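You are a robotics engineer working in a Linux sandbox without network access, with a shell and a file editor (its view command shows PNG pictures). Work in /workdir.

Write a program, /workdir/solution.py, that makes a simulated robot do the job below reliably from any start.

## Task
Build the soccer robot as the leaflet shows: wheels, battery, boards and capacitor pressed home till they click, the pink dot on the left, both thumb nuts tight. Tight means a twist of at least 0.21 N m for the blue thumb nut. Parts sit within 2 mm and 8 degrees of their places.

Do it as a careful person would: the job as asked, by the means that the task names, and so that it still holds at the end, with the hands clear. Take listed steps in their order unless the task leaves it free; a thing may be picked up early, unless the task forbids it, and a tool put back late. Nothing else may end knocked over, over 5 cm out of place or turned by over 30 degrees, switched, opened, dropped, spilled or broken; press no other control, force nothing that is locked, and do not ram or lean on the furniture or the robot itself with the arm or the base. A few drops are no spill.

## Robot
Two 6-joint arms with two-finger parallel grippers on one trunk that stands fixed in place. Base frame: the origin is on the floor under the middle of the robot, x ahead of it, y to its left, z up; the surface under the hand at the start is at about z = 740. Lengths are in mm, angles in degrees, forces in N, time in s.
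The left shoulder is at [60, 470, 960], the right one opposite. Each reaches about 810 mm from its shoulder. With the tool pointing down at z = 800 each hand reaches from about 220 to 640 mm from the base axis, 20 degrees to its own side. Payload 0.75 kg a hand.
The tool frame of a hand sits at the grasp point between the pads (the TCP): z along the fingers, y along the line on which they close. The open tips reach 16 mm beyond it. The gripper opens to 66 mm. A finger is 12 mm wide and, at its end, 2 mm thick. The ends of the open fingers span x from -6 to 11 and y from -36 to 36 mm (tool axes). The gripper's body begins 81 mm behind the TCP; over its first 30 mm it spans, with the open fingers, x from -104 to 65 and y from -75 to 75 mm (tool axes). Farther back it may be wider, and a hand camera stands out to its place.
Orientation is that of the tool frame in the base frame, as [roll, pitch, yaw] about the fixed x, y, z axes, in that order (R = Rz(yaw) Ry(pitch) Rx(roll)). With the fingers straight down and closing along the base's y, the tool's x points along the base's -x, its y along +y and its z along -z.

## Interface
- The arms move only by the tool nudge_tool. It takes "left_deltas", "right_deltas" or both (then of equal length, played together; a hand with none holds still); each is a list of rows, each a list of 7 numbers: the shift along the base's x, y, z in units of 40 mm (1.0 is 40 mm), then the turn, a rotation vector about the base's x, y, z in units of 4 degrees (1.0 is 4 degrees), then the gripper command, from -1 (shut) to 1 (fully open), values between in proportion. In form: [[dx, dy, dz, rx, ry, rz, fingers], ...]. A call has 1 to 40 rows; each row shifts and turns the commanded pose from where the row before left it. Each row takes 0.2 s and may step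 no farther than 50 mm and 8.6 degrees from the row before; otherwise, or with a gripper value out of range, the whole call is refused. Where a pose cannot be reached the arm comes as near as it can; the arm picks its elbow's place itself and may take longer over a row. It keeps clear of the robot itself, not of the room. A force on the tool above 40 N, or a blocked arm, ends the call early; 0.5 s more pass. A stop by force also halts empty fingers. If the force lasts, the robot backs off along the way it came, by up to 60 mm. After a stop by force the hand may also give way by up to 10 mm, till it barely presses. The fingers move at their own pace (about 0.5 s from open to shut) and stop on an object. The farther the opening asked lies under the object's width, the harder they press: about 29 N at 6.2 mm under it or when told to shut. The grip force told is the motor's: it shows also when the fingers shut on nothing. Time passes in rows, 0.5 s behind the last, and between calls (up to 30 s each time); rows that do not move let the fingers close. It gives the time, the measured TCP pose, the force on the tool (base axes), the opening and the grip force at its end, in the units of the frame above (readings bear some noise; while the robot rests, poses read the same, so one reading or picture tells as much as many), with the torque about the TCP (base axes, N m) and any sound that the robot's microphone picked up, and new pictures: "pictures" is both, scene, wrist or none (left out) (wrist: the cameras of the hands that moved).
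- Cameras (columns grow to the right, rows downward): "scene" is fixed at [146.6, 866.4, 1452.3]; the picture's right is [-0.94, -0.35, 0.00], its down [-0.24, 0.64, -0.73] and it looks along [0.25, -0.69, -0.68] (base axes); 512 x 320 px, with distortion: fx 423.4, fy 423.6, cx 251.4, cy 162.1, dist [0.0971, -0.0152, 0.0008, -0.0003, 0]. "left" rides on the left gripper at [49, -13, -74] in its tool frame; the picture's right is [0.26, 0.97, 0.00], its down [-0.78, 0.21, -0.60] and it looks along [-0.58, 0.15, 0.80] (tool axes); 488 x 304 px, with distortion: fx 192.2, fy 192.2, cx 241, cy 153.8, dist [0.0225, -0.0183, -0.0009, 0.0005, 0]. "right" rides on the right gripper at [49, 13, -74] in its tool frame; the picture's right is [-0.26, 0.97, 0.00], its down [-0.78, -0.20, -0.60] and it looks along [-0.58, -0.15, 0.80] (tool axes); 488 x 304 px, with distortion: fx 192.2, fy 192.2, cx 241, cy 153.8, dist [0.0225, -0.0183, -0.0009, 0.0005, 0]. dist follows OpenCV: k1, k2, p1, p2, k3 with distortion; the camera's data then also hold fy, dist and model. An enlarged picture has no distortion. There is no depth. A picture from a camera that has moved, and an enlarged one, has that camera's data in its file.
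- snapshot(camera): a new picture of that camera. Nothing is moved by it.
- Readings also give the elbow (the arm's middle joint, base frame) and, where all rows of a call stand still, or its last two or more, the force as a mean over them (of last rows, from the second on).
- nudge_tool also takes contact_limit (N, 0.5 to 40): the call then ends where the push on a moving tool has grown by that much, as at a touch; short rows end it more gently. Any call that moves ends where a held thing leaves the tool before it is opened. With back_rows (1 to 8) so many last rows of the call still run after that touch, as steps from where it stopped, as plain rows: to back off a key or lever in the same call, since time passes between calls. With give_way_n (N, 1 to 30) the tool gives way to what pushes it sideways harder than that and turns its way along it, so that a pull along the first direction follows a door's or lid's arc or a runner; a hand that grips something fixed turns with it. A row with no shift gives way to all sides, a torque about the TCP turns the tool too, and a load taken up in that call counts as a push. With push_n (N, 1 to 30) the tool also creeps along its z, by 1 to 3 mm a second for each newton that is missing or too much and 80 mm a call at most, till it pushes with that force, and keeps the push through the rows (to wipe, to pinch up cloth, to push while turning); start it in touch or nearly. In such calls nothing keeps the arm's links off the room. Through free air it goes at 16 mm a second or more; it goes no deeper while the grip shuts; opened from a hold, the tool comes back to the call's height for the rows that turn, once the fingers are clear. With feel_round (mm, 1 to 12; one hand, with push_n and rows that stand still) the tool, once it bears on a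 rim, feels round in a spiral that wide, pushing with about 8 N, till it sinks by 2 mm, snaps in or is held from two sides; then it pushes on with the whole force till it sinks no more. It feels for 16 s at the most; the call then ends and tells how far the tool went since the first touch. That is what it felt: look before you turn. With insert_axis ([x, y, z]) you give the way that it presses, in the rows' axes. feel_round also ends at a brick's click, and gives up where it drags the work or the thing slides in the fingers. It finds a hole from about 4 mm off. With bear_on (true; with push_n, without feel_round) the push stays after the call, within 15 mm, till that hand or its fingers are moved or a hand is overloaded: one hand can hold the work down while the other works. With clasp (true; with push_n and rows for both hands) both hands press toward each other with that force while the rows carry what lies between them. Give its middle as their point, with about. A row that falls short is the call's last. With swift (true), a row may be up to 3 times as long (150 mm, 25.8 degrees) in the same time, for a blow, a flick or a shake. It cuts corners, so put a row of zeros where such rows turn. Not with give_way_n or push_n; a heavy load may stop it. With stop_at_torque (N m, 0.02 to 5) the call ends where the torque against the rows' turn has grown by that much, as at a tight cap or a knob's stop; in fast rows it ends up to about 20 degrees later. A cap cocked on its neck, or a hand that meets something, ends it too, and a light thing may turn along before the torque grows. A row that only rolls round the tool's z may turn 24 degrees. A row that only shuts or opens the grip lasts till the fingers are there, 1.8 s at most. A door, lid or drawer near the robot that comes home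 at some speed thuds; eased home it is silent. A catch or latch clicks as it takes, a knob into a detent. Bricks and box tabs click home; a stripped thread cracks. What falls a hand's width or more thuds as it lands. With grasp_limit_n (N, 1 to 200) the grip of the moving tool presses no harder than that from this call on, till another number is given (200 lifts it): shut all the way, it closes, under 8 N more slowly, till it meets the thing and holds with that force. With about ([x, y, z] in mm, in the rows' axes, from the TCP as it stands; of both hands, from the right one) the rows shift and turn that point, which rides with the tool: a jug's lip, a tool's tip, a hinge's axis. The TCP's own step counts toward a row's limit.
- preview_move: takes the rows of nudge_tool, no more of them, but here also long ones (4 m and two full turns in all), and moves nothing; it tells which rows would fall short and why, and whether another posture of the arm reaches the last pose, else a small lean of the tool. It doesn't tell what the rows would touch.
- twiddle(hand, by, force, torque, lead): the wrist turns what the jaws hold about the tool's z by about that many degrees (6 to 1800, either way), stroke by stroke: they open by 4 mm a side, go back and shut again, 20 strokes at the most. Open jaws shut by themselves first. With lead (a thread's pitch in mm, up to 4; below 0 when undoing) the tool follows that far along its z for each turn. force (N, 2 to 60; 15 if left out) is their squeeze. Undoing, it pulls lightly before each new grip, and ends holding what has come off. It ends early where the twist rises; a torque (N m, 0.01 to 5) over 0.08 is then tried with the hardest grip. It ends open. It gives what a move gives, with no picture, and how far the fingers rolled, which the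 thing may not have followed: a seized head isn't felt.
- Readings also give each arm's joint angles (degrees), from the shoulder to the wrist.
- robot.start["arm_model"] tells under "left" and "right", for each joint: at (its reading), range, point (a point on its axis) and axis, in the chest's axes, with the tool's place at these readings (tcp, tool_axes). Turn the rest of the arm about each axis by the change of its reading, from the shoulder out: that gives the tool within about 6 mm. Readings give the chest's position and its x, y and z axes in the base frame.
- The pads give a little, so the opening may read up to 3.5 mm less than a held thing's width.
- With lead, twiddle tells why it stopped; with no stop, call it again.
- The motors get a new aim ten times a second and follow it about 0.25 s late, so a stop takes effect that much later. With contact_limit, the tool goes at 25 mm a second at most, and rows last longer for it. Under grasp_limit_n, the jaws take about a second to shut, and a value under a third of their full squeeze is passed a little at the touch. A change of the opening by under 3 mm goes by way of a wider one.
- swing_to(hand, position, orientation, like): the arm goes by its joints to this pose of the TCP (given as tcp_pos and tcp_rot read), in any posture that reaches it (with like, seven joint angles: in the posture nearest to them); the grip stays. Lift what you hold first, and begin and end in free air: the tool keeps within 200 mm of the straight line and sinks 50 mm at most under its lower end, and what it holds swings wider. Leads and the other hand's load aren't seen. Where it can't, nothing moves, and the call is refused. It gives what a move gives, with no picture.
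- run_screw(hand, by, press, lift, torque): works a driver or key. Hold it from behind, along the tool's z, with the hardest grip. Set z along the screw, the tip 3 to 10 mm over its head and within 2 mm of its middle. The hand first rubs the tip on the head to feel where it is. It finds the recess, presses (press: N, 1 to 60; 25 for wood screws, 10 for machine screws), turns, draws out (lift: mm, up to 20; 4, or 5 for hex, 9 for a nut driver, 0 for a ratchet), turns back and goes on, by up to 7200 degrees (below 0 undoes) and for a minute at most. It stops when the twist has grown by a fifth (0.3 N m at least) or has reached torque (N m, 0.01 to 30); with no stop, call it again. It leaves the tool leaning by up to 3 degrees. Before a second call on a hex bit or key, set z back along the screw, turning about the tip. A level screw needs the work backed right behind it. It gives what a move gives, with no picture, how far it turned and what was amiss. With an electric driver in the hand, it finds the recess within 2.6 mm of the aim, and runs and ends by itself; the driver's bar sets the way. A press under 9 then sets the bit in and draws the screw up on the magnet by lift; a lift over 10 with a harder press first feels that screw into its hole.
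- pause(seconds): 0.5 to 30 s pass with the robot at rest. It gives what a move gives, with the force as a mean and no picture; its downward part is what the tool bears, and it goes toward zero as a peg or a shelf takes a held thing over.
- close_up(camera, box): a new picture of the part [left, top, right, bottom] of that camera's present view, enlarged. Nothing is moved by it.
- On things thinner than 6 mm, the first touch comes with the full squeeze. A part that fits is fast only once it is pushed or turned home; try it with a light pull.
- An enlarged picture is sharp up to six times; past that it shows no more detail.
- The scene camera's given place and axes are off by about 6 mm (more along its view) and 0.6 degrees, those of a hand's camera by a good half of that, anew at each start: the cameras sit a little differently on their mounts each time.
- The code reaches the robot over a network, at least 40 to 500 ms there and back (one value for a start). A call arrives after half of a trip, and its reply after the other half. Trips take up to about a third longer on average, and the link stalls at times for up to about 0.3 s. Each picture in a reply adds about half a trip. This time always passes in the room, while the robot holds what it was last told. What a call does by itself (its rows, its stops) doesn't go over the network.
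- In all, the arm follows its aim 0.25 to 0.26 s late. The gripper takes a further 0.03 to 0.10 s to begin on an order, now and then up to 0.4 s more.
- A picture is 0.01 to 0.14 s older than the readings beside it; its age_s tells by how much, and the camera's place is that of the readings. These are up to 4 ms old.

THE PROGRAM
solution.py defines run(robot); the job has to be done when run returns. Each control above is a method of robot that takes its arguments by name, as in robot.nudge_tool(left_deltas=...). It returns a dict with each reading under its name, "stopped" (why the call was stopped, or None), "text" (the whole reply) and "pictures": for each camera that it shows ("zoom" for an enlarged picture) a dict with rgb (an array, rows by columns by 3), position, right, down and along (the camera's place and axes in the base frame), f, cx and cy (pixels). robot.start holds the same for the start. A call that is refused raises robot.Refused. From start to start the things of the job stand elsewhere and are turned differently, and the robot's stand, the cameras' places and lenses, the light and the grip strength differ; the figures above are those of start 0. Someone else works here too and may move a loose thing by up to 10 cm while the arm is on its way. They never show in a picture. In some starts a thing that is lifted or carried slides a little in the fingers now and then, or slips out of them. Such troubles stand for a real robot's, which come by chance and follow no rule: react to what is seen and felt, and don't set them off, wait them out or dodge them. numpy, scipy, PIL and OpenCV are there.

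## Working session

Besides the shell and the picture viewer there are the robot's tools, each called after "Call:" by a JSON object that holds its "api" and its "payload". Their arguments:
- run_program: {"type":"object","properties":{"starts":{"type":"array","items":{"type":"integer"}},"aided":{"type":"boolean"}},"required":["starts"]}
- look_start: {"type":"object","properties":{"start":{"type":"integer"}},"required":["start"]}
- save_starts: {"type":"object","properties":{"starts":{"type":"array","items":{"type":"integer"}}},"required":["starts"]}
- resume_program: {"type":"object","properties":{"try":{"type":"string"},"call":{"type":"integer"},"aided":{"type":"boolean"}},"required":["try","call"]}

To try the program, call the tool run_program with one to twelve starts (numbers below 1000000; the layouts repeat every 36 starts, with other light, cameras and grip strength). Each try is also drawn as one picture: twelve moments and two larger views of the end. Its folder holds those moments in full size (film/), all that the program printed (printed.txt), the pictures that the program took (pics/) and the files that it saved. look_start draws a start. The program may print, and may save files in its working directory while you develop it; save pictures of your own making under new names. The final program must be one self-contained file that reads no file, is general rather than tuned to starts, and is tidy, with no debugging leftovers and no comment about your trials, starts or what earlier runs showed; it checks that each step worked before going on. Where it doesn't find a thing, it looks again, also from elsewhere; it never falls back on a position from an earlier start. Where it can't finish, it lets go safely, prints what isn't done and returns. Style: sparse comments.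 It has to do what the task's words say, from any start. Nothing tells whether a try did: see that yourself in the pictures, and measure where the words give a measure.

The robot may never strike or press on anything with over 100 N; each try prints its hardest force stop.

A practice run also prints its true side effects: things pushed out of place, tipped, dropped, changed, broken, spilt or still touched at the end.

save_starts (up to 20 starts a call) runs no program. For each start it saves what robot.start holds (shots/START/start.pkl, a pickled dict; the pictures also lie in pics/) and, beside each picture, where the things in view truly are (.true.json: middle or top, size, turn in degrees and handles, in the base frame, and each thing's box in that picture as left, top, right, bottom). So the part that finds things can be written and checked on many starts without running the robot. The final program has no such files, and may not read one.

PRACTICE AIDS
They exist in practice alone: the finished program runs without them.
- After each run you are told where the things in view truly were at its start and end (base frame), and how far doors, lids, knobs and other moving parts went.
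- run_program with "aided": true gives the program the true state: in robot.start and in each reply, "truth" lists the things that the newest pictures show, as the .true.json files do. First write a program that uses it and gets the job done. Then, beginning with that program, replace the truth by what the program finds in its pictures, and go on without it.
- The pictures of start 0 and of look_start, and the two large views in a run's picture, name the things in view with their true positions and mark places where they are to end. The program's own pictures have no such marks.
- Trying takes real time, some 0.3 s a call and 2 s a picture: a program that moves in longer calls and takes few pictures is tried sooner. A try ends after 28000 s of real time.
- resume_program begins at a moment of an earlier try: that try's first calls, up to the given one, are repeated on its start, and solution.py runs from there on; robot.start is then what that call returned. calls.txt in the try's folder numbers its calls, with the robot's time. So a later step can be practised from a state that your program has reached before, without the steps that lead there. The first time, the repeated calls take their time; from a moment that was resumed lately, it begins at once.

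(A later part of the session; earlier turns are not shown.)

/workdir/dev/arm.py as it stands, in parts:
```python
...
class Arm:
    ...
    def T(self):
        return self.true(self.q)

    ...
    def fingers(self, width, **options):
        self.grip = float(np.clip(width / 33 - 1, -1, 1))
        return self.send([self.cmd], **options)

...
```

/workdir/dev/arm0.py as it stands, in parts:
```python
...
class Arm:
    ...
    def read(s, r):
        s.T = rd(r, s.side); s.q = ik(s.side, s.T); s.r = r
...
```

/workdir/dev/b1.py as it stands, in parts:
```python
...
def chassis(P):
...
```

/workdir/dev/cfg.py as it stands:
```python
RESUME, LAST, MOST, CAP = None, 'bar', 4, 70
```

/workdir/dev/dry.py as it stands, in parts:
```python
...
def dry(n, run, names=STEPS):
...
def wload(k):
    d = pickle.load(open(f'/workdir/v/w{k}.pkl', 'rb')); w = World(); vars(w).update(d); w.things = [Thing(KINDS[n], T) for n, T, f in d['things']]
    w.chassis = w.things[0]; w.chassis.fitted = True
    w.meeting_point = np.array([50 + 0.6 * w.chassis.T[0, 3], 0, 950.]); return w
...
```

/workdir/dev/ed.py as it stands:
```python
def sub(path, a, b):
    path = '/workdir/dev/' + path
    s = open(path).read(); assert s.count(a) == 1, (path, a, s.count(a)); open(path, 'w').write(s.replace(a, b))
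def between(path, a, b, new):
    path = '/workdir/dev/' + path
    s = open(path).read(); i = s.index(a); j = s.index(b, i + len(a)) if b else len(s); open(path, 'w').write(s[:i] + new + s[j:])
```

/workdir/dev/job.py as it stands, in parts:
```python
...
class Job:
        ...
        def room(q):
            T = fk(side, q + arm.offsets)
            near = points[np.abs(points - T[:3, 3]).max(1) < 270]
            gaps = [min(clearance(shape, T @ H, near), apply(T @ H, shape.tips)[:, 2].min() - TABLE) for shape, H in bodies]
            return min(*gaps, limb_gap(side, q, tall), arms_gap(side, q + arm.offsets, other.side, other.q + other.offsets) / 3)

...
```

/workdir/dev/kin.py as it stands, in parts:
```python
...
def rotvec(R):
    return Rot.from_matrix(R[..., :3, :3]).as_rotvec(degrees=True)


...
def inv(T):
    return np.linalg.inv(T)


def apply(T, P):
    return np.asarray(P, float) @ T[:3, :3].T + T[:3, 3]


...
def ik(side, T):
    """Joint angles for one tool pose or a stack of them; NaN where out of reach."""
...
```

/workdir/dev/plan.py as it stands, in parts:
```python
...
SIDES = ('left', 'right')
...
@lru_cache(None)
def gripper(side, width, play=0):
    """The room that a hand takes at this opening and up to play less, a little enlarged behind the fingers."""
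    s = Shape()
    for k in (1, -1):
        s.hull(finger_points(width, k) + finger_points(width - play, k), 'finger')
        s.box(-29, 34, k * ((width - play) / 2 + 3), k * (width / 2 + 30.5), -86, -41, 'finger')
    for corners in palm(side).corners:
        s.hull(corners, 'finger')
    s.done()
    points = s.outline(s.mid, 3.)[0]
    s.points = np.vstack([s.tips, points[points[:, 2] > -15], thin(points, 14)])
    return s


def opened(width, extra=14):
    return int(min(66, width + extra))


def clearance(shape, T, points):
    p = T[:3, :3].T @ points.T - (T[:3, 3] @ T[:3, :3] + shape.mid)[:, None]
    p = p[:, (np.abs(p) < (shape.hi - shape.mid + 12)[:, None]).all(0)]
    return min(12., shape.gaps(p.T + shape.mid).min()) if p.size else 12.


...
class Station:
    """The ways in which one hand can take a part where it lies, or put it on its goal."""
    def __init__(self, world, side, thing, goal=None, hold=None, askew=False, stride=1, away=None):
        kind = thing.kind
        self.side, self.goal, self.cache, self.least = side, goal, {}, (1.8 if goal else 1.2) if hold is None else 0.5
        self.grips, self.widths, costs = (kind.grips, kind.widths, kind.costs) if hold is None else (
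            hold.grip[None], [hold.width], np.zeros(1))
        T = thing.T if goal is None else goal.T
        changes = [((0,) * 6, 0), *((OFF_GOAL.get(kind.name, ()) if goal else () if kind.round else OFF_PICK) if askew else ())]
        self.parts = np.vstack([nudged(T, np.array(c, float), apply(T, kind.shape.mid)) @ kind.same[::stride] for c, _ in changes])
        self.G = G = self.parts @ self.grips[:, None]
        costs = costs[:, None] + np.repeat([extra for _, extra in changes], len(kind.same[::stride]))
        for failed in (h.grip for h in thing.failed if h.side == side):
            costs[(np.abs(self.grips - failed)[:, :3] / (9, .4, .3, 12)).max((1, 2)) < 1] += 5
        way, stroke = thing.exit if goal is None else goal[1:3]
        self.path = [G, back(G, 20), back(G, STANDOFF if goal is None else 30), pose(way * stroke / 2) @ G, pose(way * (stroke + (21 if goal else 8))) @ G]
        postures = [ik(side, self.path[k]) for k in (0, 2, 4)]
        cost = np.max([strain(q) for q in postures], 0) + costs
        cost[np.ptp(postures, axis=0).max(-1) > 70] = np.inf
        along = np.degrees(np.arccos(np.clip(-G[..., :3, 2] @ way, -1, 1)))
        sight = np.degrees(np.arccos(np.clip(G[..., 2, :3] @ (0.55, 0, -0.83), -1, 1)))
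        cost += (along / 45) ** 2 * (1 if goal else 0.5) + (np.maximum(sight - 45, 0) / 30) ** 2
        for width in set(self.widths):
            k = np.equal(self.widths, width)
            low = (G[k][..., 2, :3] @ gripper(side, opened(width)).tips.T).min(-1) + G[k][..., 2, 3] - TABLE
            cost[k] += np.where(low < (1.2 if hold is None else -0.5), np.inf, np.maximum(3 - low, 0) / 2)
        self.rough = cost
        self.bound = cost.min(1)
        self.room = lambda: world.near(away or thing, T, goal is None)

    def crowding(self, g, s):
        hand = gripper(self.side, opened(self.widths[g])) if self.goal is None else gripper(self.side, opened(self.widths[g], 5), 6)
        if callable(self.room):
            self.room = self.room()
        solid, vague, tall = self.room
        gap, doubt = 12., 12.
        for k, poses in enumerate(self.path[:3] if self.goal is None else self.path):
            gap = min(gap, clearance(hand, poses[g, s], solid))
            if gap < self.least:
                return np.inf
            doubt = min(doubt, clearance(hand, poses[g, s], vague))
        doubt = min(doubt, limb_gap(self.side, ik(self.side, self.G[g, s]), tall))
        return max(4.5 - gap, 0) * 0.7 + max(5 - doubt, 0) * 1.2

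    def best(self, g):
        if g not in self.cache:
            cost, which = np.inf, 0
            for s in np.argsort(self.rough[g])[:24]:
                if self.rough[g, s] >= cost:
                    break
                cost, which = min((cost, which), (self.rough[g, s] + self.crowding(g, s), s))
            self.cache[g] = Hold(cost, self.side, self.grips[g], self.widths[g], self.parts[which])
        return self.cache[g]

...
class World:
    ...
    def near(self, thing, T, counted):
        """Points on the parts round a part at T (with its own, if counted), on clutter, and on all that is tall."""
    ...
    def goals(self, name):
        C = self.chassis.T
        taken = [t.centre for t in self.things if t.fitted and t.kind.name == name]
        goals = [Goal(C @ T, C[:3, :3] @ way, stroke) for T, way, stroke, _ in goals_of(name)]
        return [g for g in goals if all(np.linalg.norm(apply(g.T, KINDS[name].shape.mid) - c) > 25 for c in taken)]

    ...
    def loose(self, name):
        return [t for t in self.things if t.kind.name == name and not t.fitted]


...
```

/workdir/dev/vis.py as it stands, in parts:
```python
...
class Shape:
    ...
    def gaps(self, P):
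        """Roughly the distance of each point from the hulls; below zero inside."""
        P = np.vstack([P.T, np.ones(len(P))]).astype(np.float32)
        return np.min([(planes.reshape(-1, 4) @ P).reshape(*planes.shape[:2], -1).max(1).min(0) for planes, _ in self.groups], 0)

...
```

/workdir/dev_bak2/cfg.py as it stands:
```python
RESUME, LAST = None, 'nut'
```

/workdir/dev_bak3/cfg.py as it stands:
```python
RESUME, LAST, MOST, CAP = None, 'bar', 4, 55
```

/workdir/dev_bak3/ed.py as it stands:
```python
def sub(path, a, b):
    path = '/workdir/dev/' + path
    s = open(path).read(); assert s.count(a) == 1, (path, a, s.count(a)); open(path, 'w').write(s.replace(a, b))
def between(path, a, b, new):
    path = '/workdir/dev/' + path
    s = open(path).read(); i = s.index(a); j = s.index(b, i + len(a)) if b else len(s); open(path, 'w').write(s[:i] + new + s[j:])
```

```bash
cd /workdir; cat > dev/x4.py <<'E'
exec(open('/workdir/dev/dry.py').read().split("if __name__")[0])
for k in (5,):
    w = wload(k); print(k, w.chassis.T[:3, 3].round(), rotvec(w.chassis.T).round(1))
    for name in ('solenoid', 'motor'):
        for t, g in zip(w.loose(name), w.goals(name)): t.T, t.fitted = g.T, True
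    t = w.loose('wheel')[0]
    g = w.goals('wheel')[1]
    for s in SIDES:
        st = Station(w, s, t, g); solid, vague, tall = st.room()
        for gi in np.argsort(st.bound)[:50:2]:
            if not np.isfinite(st.bound[gi]): break
            res = []
            for sy in np.argsort(st.rough[gi])[:24]:
                if not np.isfinite(st.rough[gi, sy]): break
                res.append(([round(float(min(clearance(hand, p[gi, sy], solid) for p in st.path)), 1) for hand in (gripper(s, opened(st.widths[gi], 5), 6), gripper(s, opened(st.widths[gi], 5)), gripper(s, int(st.widths[gi])))], round(st.rough[gi, sy], 1), sy))
            b = max(res); hand = gripper(s, opened(st.widths[gi], 5), 6); G = st.G[gi, b[2]]
            p = apply(inv(G), solid); worst = solid[hand.gaps(p).argmin()]
            print(s, gi, st.widths[gi], st.grips[gi][:3, 2].round(2), b, ik(s, G).round(), 'hand', p[hand.gaps(p).argmin()].round(), 'chassis', apply(inv(w.chassis.T), worst).round())
E
./py dev/x4.py
```

```text
5 [555.  96. 774.] [-0.  -0.   0.5]
left 45 55.5 [0.64 0.   0.77] ([-23.6, -23.6, -23.6], np.float64(12.2), np.int64(6)) [-44.  61.  61.  85.  22. 125.] hand [ -91.   -6. -111.] chassis [-42.  44.  23.]
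left 117 55.5 [0.64 0.   0.77] ([-23.5, -23.5, -23.5], np.float64(12.8), np.int64(5)) [-43.  60.  62.  77.  18. 129.] hand [ -91.   -6. -111.] chassis [-42.  44.  23.]
left 29 55.5 [-0.64  0.    0.77] ([-16.2, -16.2, -16.2], np.float64(14.2), np.int64(33)) [-41.  59.  60.  43.  12. -25.] hand [  9. -40. -32.] chassis [  8. -72.  23.]
left 101 55.5 [-0.64  0.    0.77] ([-16.5, -16.5, -16.5], np.float64(14.4), np.int64(30)) [-36.  59.  58. -26.  15.  31.] hand [-13. -46. -56.] chassis [  5. -69.  70.]
left 31 55.5 [-0.5   0.    0.87] ([-14.5, -14.3, -14.3], np.float64(17.1), np.int64(29)) [ -35.   59.   66. -108.   12.  108.] hand [-13. -47. -51.] chassis [  4. -63.  63.]
left 103 55.5 [-0.5   0.    0.87] ([-14.1, -14.1, -14.1], np.float64(17.1), np.int64(28)) [ -34.   59.   65. -102.   16.   98.] hand [  -4.   30. -150.] chassis [ 3. 64. 93.]
left 40 55.5 [0.34 0.   0.94] ([-15.1, -13.7, -13.6], np.float64(19.7), np.int64(59)) [ -35.   60.   70. -150.   23.  150.] hand [ 19.  44. -72.] chassis [39. 25. 22.]
left 105 55.5 [-0.34  0.    0.94] ([-15.1, -13.7, -13.6], np.float64(20.2), np.int64(29)) [ -35.   60.   70. -150.   23.  150.] hand [ 20.  44. -72.] chassis [39. 25. 22.]
right 172 16.0 [-0.77  0.64  0.  ] ([-20.5, -20.5, -20.5], np.float64(9.4), np.int64(45)) [ 41.  64.  49.  12.  18. 165.] hand [ -92.   -0. -110.] chassis [ -55. -186.   17.]
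right 249 16.0 [-0.94  0.34  0.  ] ([-0.5, -0.5, 0.8], np.float64(11.5), np.int64(42)) [ 41.  62.  51.  15.  15. -18.] hand [-24.  40. -43.] chassis [  5. -69.  75.]
right 253 16.0 [-1.  0.  0.] ([-1.7, -1.7, 0.8], np.float64(12.2), np.int64(39)) [ 41.  62.  52.  18.  13. -21.] hand [-27.  39. -43.] chassis [  7. -68.  82.]
right 186 16.0 [-0.87 -0.5   0.  ] ([-14.8, -14.8, -14.8], np.float64(9.8), np.int64(34)) [ 41.  64.  47.  15.  15. 162.] hand [ -98.  -11. -104.] chassis [ -54. -169.   15.]
right 179 16.0 [-0.98  0.17  0.  ] ([-1.7, -1.7, 0.8], np.float64(9.8), np.int64(40)) [ 41.  65.  45.  10.  21. -13.] hand [-19.  39. -46.] chassis [  7. -68.  75.]
right 170 16.0 [-0.64  0.77  0.  ] ([-23.2, -23.2, -23.2], np.float64(9.9), np.int64(47)) [ 41.  64.  51.  16.  14. 161.] hand [ -83.   -4. -113.] chassis [ -55. -181.   17.]
right 244 16.0 [-0.77  0.64  0.  ] ([-18.3, -18.3, -18.3], np.float64(10.0), np.int64(45)) [ 41.  63.  51.  13.  16. 164.] hand [ -95.    5. -110.] chassis [ -55. -193.   17.]
right 180 16.0 [-1.  0.  0.] ([-19.9, -19.9, -19.9], np.float64(10.0), np.int64(39)) [ 41.  63.  52.  19.  12. 159.] hand [ -93.   -4. -110.] chassis [ -55. -181.   17.]
right 173 16.0 [-0.77  0.64  0.  ] ([-1.7, -1.7, -1.2], np.float64(10.1), np.int64(45)) [ 41.  65.  47.  11.  19. -14.] hand [-24.  39. -47.] chassis [  7. -68.  70.]
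right 245 16.0 [-0.77  0.64  0.  ] ([-1.5, -1.5, 0.8], np.float64(10.7), np.int64(45)) [ 41.  63.  49.  12.  18. -15.] hand [-28.  39. -45.] chassis [  6. -69.  73.]
right 241 16.0 [-0.5   0.87  0.  ] ([-1.0, -1.0, 0.8], np.float64(10.2), np.int64(48)) [ 41.  65.  46.  10.  22. -12.] hand [-28.  39. -48.] chassis [  7. -68.  70.]
right 171 16.0 [-0.64  0.77  0.  ] ([-1.8, -1.7, -1.1], np.float64(10.2), np.int64(46)) [ 41.  67.  40.   8.  27. -10.] hand [ 1. 11. 14.] chassis [ 49. -67.   9.]
right 169 16.0 [-0.5   0.87  0.  ] ([-2.0, -1.7, -1.1], np.float64(10.2), np.int64(48)) [ 41.  67.  43.   9.  23. -12.] hand [-0. 11. 12.] chassis [ 49. -67.   8.]
right 248 16.0 [-0.94  0.34  0.  ] ([-16.8, -16.8, -16.8], np.float64(10.3), np.int64(42)) [ 41.  62.  53.  17.  14. 161.] hand [ -96.    5. -110.] chassis [ -55. -193.   17.]
right 251 16.0 [-0.98  0.17  0.  ] ([-1.7, -1.7, 0.8], np.float64(10.8), np.int64(39)) [41. 67. 37.  6. 33. -8.] hand [-17.  39. -48.] chassis [  7. -68.  82.]
right 53 55.5 [0.98 0.   0.17] ([-6.3, -6.1, -6.1], np.float64(10.5), np.int64(10)) [ 45.  68.  48. -63.  10. -28.] hand [ -8.  39. -25.] chassis [ 20. -87.  -4.]
right 242 16.0 [-0.64  0.77  0.  ] ([-22.9, -22.9, -22.9], np.float64(10.5), np.int64(47)) [ 41.  63.  53.  18.  13. 159.] hand [ -84.   -0. -112.] chassis [ -55. -186.   17.]
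right 262 16.0 [-0.64 -0.77  0.  ] ([-12.7, -12.7, -12.7], np.float64(10.6), np.int64(31)) [ 41.  64.  48.  19.  13. 159.] hand [-100.  -11. -107.] chassis [ -54. -169.   15.]
right 236 16.0 [-0.17  0.98  0.  ] ([-24.1, -24.1, -24.1], np.float64(10.7), np.int64(52)) [ 41.  66.  50.  17.  13. 161.] hand [ -88.    1. -113.] chassis [ -54. -185.    4.]
right 261 16.0 [-0.77 -0.64  0.  ] ([-1.7, -1.7, 0.8], np.float64(10.8), np.int64(32)) [ 41.  65.  42.  11.  21. -13.] hand [ -5.  39. -45.] chassis [  7. -68.  75.]
right 189 16.0 [-0.77 -0.64  0.  ] ([-1.7, -1.7, 0.6], np.float64(11.0), np.int64(32)) [ 41.  67.  40.  10.  22. -12.] hand [ -2.  39. -46.] chassis [  7. -68.  70.]
right 165 16.0 [-0.17  0.98  0.  ] ([-3.7, -2.8, -2.8], np.float64(11.5), np.int64(52)) [ 41.  67.  45.  14.  16. -16.] hand [ 0. 12.  7.] chassis [ 48. -66.   4.]
right 92 55.5 [-0.98  0.    0.17] ([-6.7, -6.7, -6.7], np.float64(11.6), np.int64(41)) [  44.   67.   52. -122.   11.   32.] hand [-21.  43. -48.] chassis [ -5. -89.  -3.]
right 237 16.0 [-0.17  0.98  0.  ] ([-3.6, -1.9, -1.8], np.float64(11.7), np.int64(52)) [ 41.  66.  48.  15.  15. -18.] hand [ 7. 12.  6.] chassis [ 42. -72.   0.]
right 265 16.0 [-0.5  -0.87  0.  ] ([-1.7, -1.7, 0.8], np.float64(11.8), np.int64(29)) [ 41.  67.  40.  12.  19. -14.] hand [  1.  39. -47.] chassis [  7. -68.  70.]
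```

```bash
cd /workdir; ls -d runs/*_start5 runs/*_start41 runs/*_start77; grep -h "WAY wheel" runs/*_start5/log.txt runs/*_start41/log.txt | head -20; sed -n 27,50p dev/parts.py; sed -n 80,120p dev/parts.py
```

```text
runs/030_start5
runs/035_start5
runs/042_start41
def chassis_shape():
    s = Shape()
    half = [(-73, 50), (-20.3, 86.9), (0, 90), (18, 88), (34, 83), (83, 34), (88, 18)]
    s.prism(half + [(90, 0)] + [(x, -y) for x, y in half], -4, 0, 'plate', edges=False)
    for a in CRADLES:
        T = spin(Z, a - 90)
        s.box(-8, 8, 29.2, 80.6, 0, 0.5, 'mat', T)
        wall(s, -7, 7, 29.2, -2.6, 17.5, T)
        for k in (1, -1):
            for u in (36.5, 73.5):
                wall(s, u - 3.4, u + 3.4, k * 13.1, k * 2.6, 17.4, spin(Z, a))
            wall(s, k * 5.2, k * 12.8, 80.6, 2.6, 15.2, T)
    wall(s, -15.9, 15.9, 27.7, -2.6, 8.7, spin(Z, 90))
    for k in (1, -1):
        wall(s, -35.8, -27.7, k * 13.35, k * 2.6, 8.5)
        wall(s, -68.3, -60.2, k * 13.35, k * 2.6, 8.5)
        wall(s, k * 4.6, k * 15.9, 68.3, 2.6, 8.7, spin(Z, 90))
    for x, y in RODS:
        s.prism(polygon(6.95, 6), 0, 26.5, 'brass', pose((x, y, 0)))
        s.cyl(3, 26.5, ROD_TOP - 1.5, 'steel', pose((x, y, 0)), 's')
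    s.prism(polygon(5.15, 6), 0, 26.5, 'brass', pose((70, 0, 0)))
    return s.done()


def finger_points(width, k):
    return [(x, k * (width / 2 + y), z) for xs, ys, z in (((-1.05, 8.75), (-0.08, 1.94), TIP), ((-20, 21.1), (4.92, 24.7), -42))
            for x in xs for y in ys]


@lru_cache(64)
def fingers_shape(width):
    s = Shape()
    for k in (1, -1):
        s.hull(finger_points(width, k), 'finger')
        s.cyl(9.5, 5.5, 27, 'finger', spin(X, -90 * k, (21.2, k * width / 2, -56.7)), '')
        s.hull([(x, k * (width / 2 + y), z) for x, z in ((-20, -42), (21.1, -42), (-27, -62), (26, -50), (-22, -85), (26, -85))
                for y in (5.5, 27)], 'finger', edges=False)
    return s.done()


def motor_shape():
    s = Shape()
    s.cyl(12.25, 0, 4, 'black')
    s.cyl(12.3, 4, 10.4, 'steel', edges='s')
    s.cyl(12.45, 10.4, 23.8, 'yellow')
    s.cyl(12.3, 23.8, 31, 'steel', edges='s')
    s.cyl(12.5, 31, 50, 'steel', edges='ts')
    s.cyl(4, 50, 57, 'brass')
    s.cyl(2, 57, 68, 'steel', edges='s')
    return s.done()


def wheel_shape():
    s = Shape()
    s.hull([(x, y, 8 + k * h) for r, h in ((24.8, 3), (11, 5.5)) for x, y in polygon(r, 16) for k in (1, -1)], 'yellow', edges=False)
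    for a in np.arange(16) * 22.5:
        T = spin(Z, a) @ spin(X, 90, (20.1, 0, 8))
        s.cyl(7.8, -0.75, 0.75, 'black', T)
        s.cyl(5.4, -1.85, 1.85, 'black', T, 'bt')
        s.box(11.15, 16, -1.6, 1.6, 2.4, 13.6, 'black', spin(Z, a))
    for z in (2, 14):
        s.dot(2, 0, 0, z, 'hole')
    return s.done()

ls: cannot access 'runs/*_start77': No such file or directory
```

```bash
cd /workdir/dev; cat > x.py <<'E'
from ed import *
sub('plan.py', '''def gripper(side, width, play=0):
    """The room that a hand takes at this opening and up to play less, a little enlarged behind the fingers."""''',
'''def gripper(side, width, play=0, margin=3.5):
    """The room that a hand takes at this opening and up to play less, with a margin behind the fingers."""''')
sub('plan.py', "k * (width / 2 + 30.5), -86, -41", "k * (width / 2 + 27 + margin), -86, -41")
sub('plan.py', '''        self.room = lambda: world.near(away or thing, T, goal is None)
''', '''        self.room = lambda: world.near(away or thing, T, goal is None)
        self.margins = (3.5, 0) if askew and goal else (3.5,)
''')
sub('plan.py', '''    def crowding(self, g, s):
        hand = gripper(self.side, opened(self.widths[g])) if self.goal is None else gripper(self.side, opened(self.widths[g], 5), 6)
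''', '''    def crowding(self, g, s, margin):
        hand = gripper(self.side, opened(self.widths[g])) if self.goal is None else gripper(self.side, opened(self.widths[g], 5), 6, margin)
''')
sub('plan.py', '''            for s in np.argsort(self.rough[g])[:24]:
                if self.rough[g, s] >= cost:
                    break
                cost, which = min((cost, which), (self.rough[g, s] + self.crowding(g, s), s))
''', '''            for margin, s in itertools.product(self.margins, np.argsort(self.rough[g])[:24]):
                rough = self.rough[g, s] + 6 * (margin == 0)
                if rough < cost:
                    cost, which = min((cost, which), (rough + self.crowding(g, s, margin), s))
''')
E
python3 x.py; cd ..; (./py dev/dry.py nut 5 4 1 > v/a.txt 2>&1 &  ./py dev/dry.py nut 6 7 8 > v/b.txt 2>&1; wait); cat v/a.txt v/b.txt | cut -c1-600
```

```text
5 [555.  96.] aside-spacer(4) sol:L16pL0/0 mot:L9/2t30 mot:L10pL1/1t12 mot:L14pL5/3t30 mot:L15/8^9t41 whe:L4/1 whe:L11pR6/4 whe:L23hh/3 whe:L23h/14 dec:R8h/0 bat:R11pL1/0 cap:R7h/0 blu:R11h/2 red:R11h/1 spa:L0/0 spa:L1/1 bar:L6/1 nut:L0/0 nut:L1/1 cpu 75
4 [451.  47.] sol:L1/1 mot:L10/3t30 mot:L10h/3t12 mot:L10pL1/1t11 mot:L11pL2/2t23 whe:L4/1 whe:L8/3 whe:L10pR5/3 whe:L10h/4 dec:R4/0 bat:R1/0 cap:R1/0 blu:R1/1 red:R4/1 spa:L0/0 spa:R0/0 bar:R1/0 nut:L0/0 nut:R0/0 cpu 67
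1 [499.  45.] sol:L5pL0/0 mot:L10pL1/1t11 mot:R8h/1t11 mot:L10pL6/6t23 mot:L10/6^6t34 whe:L4/3 whe:L6/2 whe:L9pR5/3 whe:L10h/4 dec:R8h/1 bat:R4pL0/0 cap:R1/1 blu:R5/1 red:R11h/1 spa:L0/0 spa:R0/0 bar:R2/1 nut:L0/0 nut:R0/0 cpu 93
6 [546.  41.] sol:L1/1 mot:L9/2t30 mot:L11h/2t23 mot:L20pL10/10^9t41 mot:L20pL10/5t40 whe:L4/1 whe:L11pR6/4 whe:L13h/6 whe:L17hh/3 dec:R9h/1 bat:R15pL1/1 cap:R1/1 blu:R19h/10 red:R11h/1 spa:L1/0 spa:R1/1 bar:R6/2 nut:L0/0 nut:L1/1 cpu 82
7 [504.  45.] sol:L7pL0/0 mot:L1/1t12 mot:L10pL1/1t12 mot:L13pL6/2t32 mot:L13/6^3t34 whe:L4/1 whe:L6/2 whe:L10h/4 whe:L10h/4 dec:R8h/0 bat:R4pL0/0 cap:R1/1 blu:R6/2 red:R11h/1 spa:L0/0 spa:R1/0 bar:R2/1 nut:L0/0 nut:R0/0 cpu 56
8 [ 452. -111.] sol:L4pR0/0 mot:L6h/1t12 mot:L9h/1t15 mot:L7h/1t12 mot:R11pR2/2t15 whe:L4/3 whe:R5/3 whe:R6/2 whe:L8/4 dec:R1/0 bat:R0/0 cap:R0/0 blu:R1/0 red:R0/0 spa:R0/0 spa:L1/0 bar:R0/0 nut:R0/0 nut:R1/1 cpu 64
```

```bash
cd /workdir; grep -h SAVED runs/042_start37/log.txt runs/042_start40/log.txt | cut -c1-100; grep -h SAVED runs/038_start2/log.txt | tail -3; cat sm tl lg; df -h /workdir | tail -1; du -sh runs
```

```text
173 SAVED survey call 122 min 6 cpu 43 rss 275
292 SAVED 20 call 177 min 8 cpu 49 rss 276
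356 SAVED 19 call 219 min 10 cpu 56 rss 462
435 SAVED 18 call 267 min 12 cpu 71 rss 462
503 SAVED 17 call 307 min 13 cpu 85 rss 462
608 SAVED 16 call 372 min 16 cpu 95 rss 462
667 SAVED 15 call 406 min 17 cpu 101 rss 462
727 SAVED 14 call 440 min 19 cpu 106 rss 462
826 SAVED 13 call 493 min 21 cpu 118 rss 462
920 SAVED 12 call 551 min 23 cpu 127 rss 462
222 SAVED survey call 122 min 7 cpu 53 rss 273
324 SAVED 20 call 157 min 10 cpu 68 rss 320
396 SAVED 19 call 192 min 11 cpu 74 rss 467
482 SAVED 18 call 237 min 13 cpu 80 rss 467
580 SAVED 17 call 286 min 16 cpu 87 rss 467
700 SAVED 16 call 342 min 19 cpu 99 rss 467
767 SAVED 15 call 373 min 20 cpu 104 rss 467
854 SAVED 14 call 415 min 22 cpu 110 rss 467
984 SAVED 13 call 468 min 25 cpu 128 rss 467
1111 SAVED 12 call 527 min 28 cpu 137 rss 467
1479 SAVED spacer call 820
1553 SAVED bar call 866
1612 SAVED nut call 909
#!/bin/bash
# sm RUN: one-line story
cd /workdir; grep "WAY\|TROUBLE\|SAVED\|refound\|relocated\|studied\|HEMMED\|route" runs/$1/log.txt | awk '{ if ($2=="WAY") printf "%s:%s%s%s(%s) ", $1, substr($3,1,3), toupper(substr($4,1,1)), ($6=="True"?"":($6=="False"?"-park":"-hand")), $5; else if ($2=="SAVED") printf "[ok %s %s]\n", $3, $5; else { $1=$1; printf "\n   %s\n", substr($0,1,110) } }' | grep -v '^$' | head -${2:-45}
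#!/bin/bash
# tl RUN t0 t1 [drop]
cd /workdir; awk -v a=$2 -v b=$3 '$1+0>=a && $1+0<=b' runs/$1/log.txt | grep -v "${4:-xxxx}" | tr -s ' ' | sed 's/\[ /[/g; s/-0\. /0 /g; s/0\. /0 /g; s/ moved//' | cut -c1-${W:-150}
#!/bin/bash
# lg RUN [pattern to drop]
cd /workdir; grep -v "${2:-sight\|find\|calib}" runs/$1*/log.txt | tr -s ' ' | sed 's/\[ /[/g; s/-0\. /0 /g; s/0\. /0 /g' | cut -c1-${W:-170}
/dev/vda        252G  3.5G   78G   5% /
2.0G	runs
```

```bash
cd /workdir; CAP=85 MOST=8 ./go all; python3 dev/lint.py solution.py; cat dev/cfg.py
```

```text
unused: ['overlay']
unknown attrs: set()
RESUME, LAST, MOST, CAP = None, 'all', 8, 85
```

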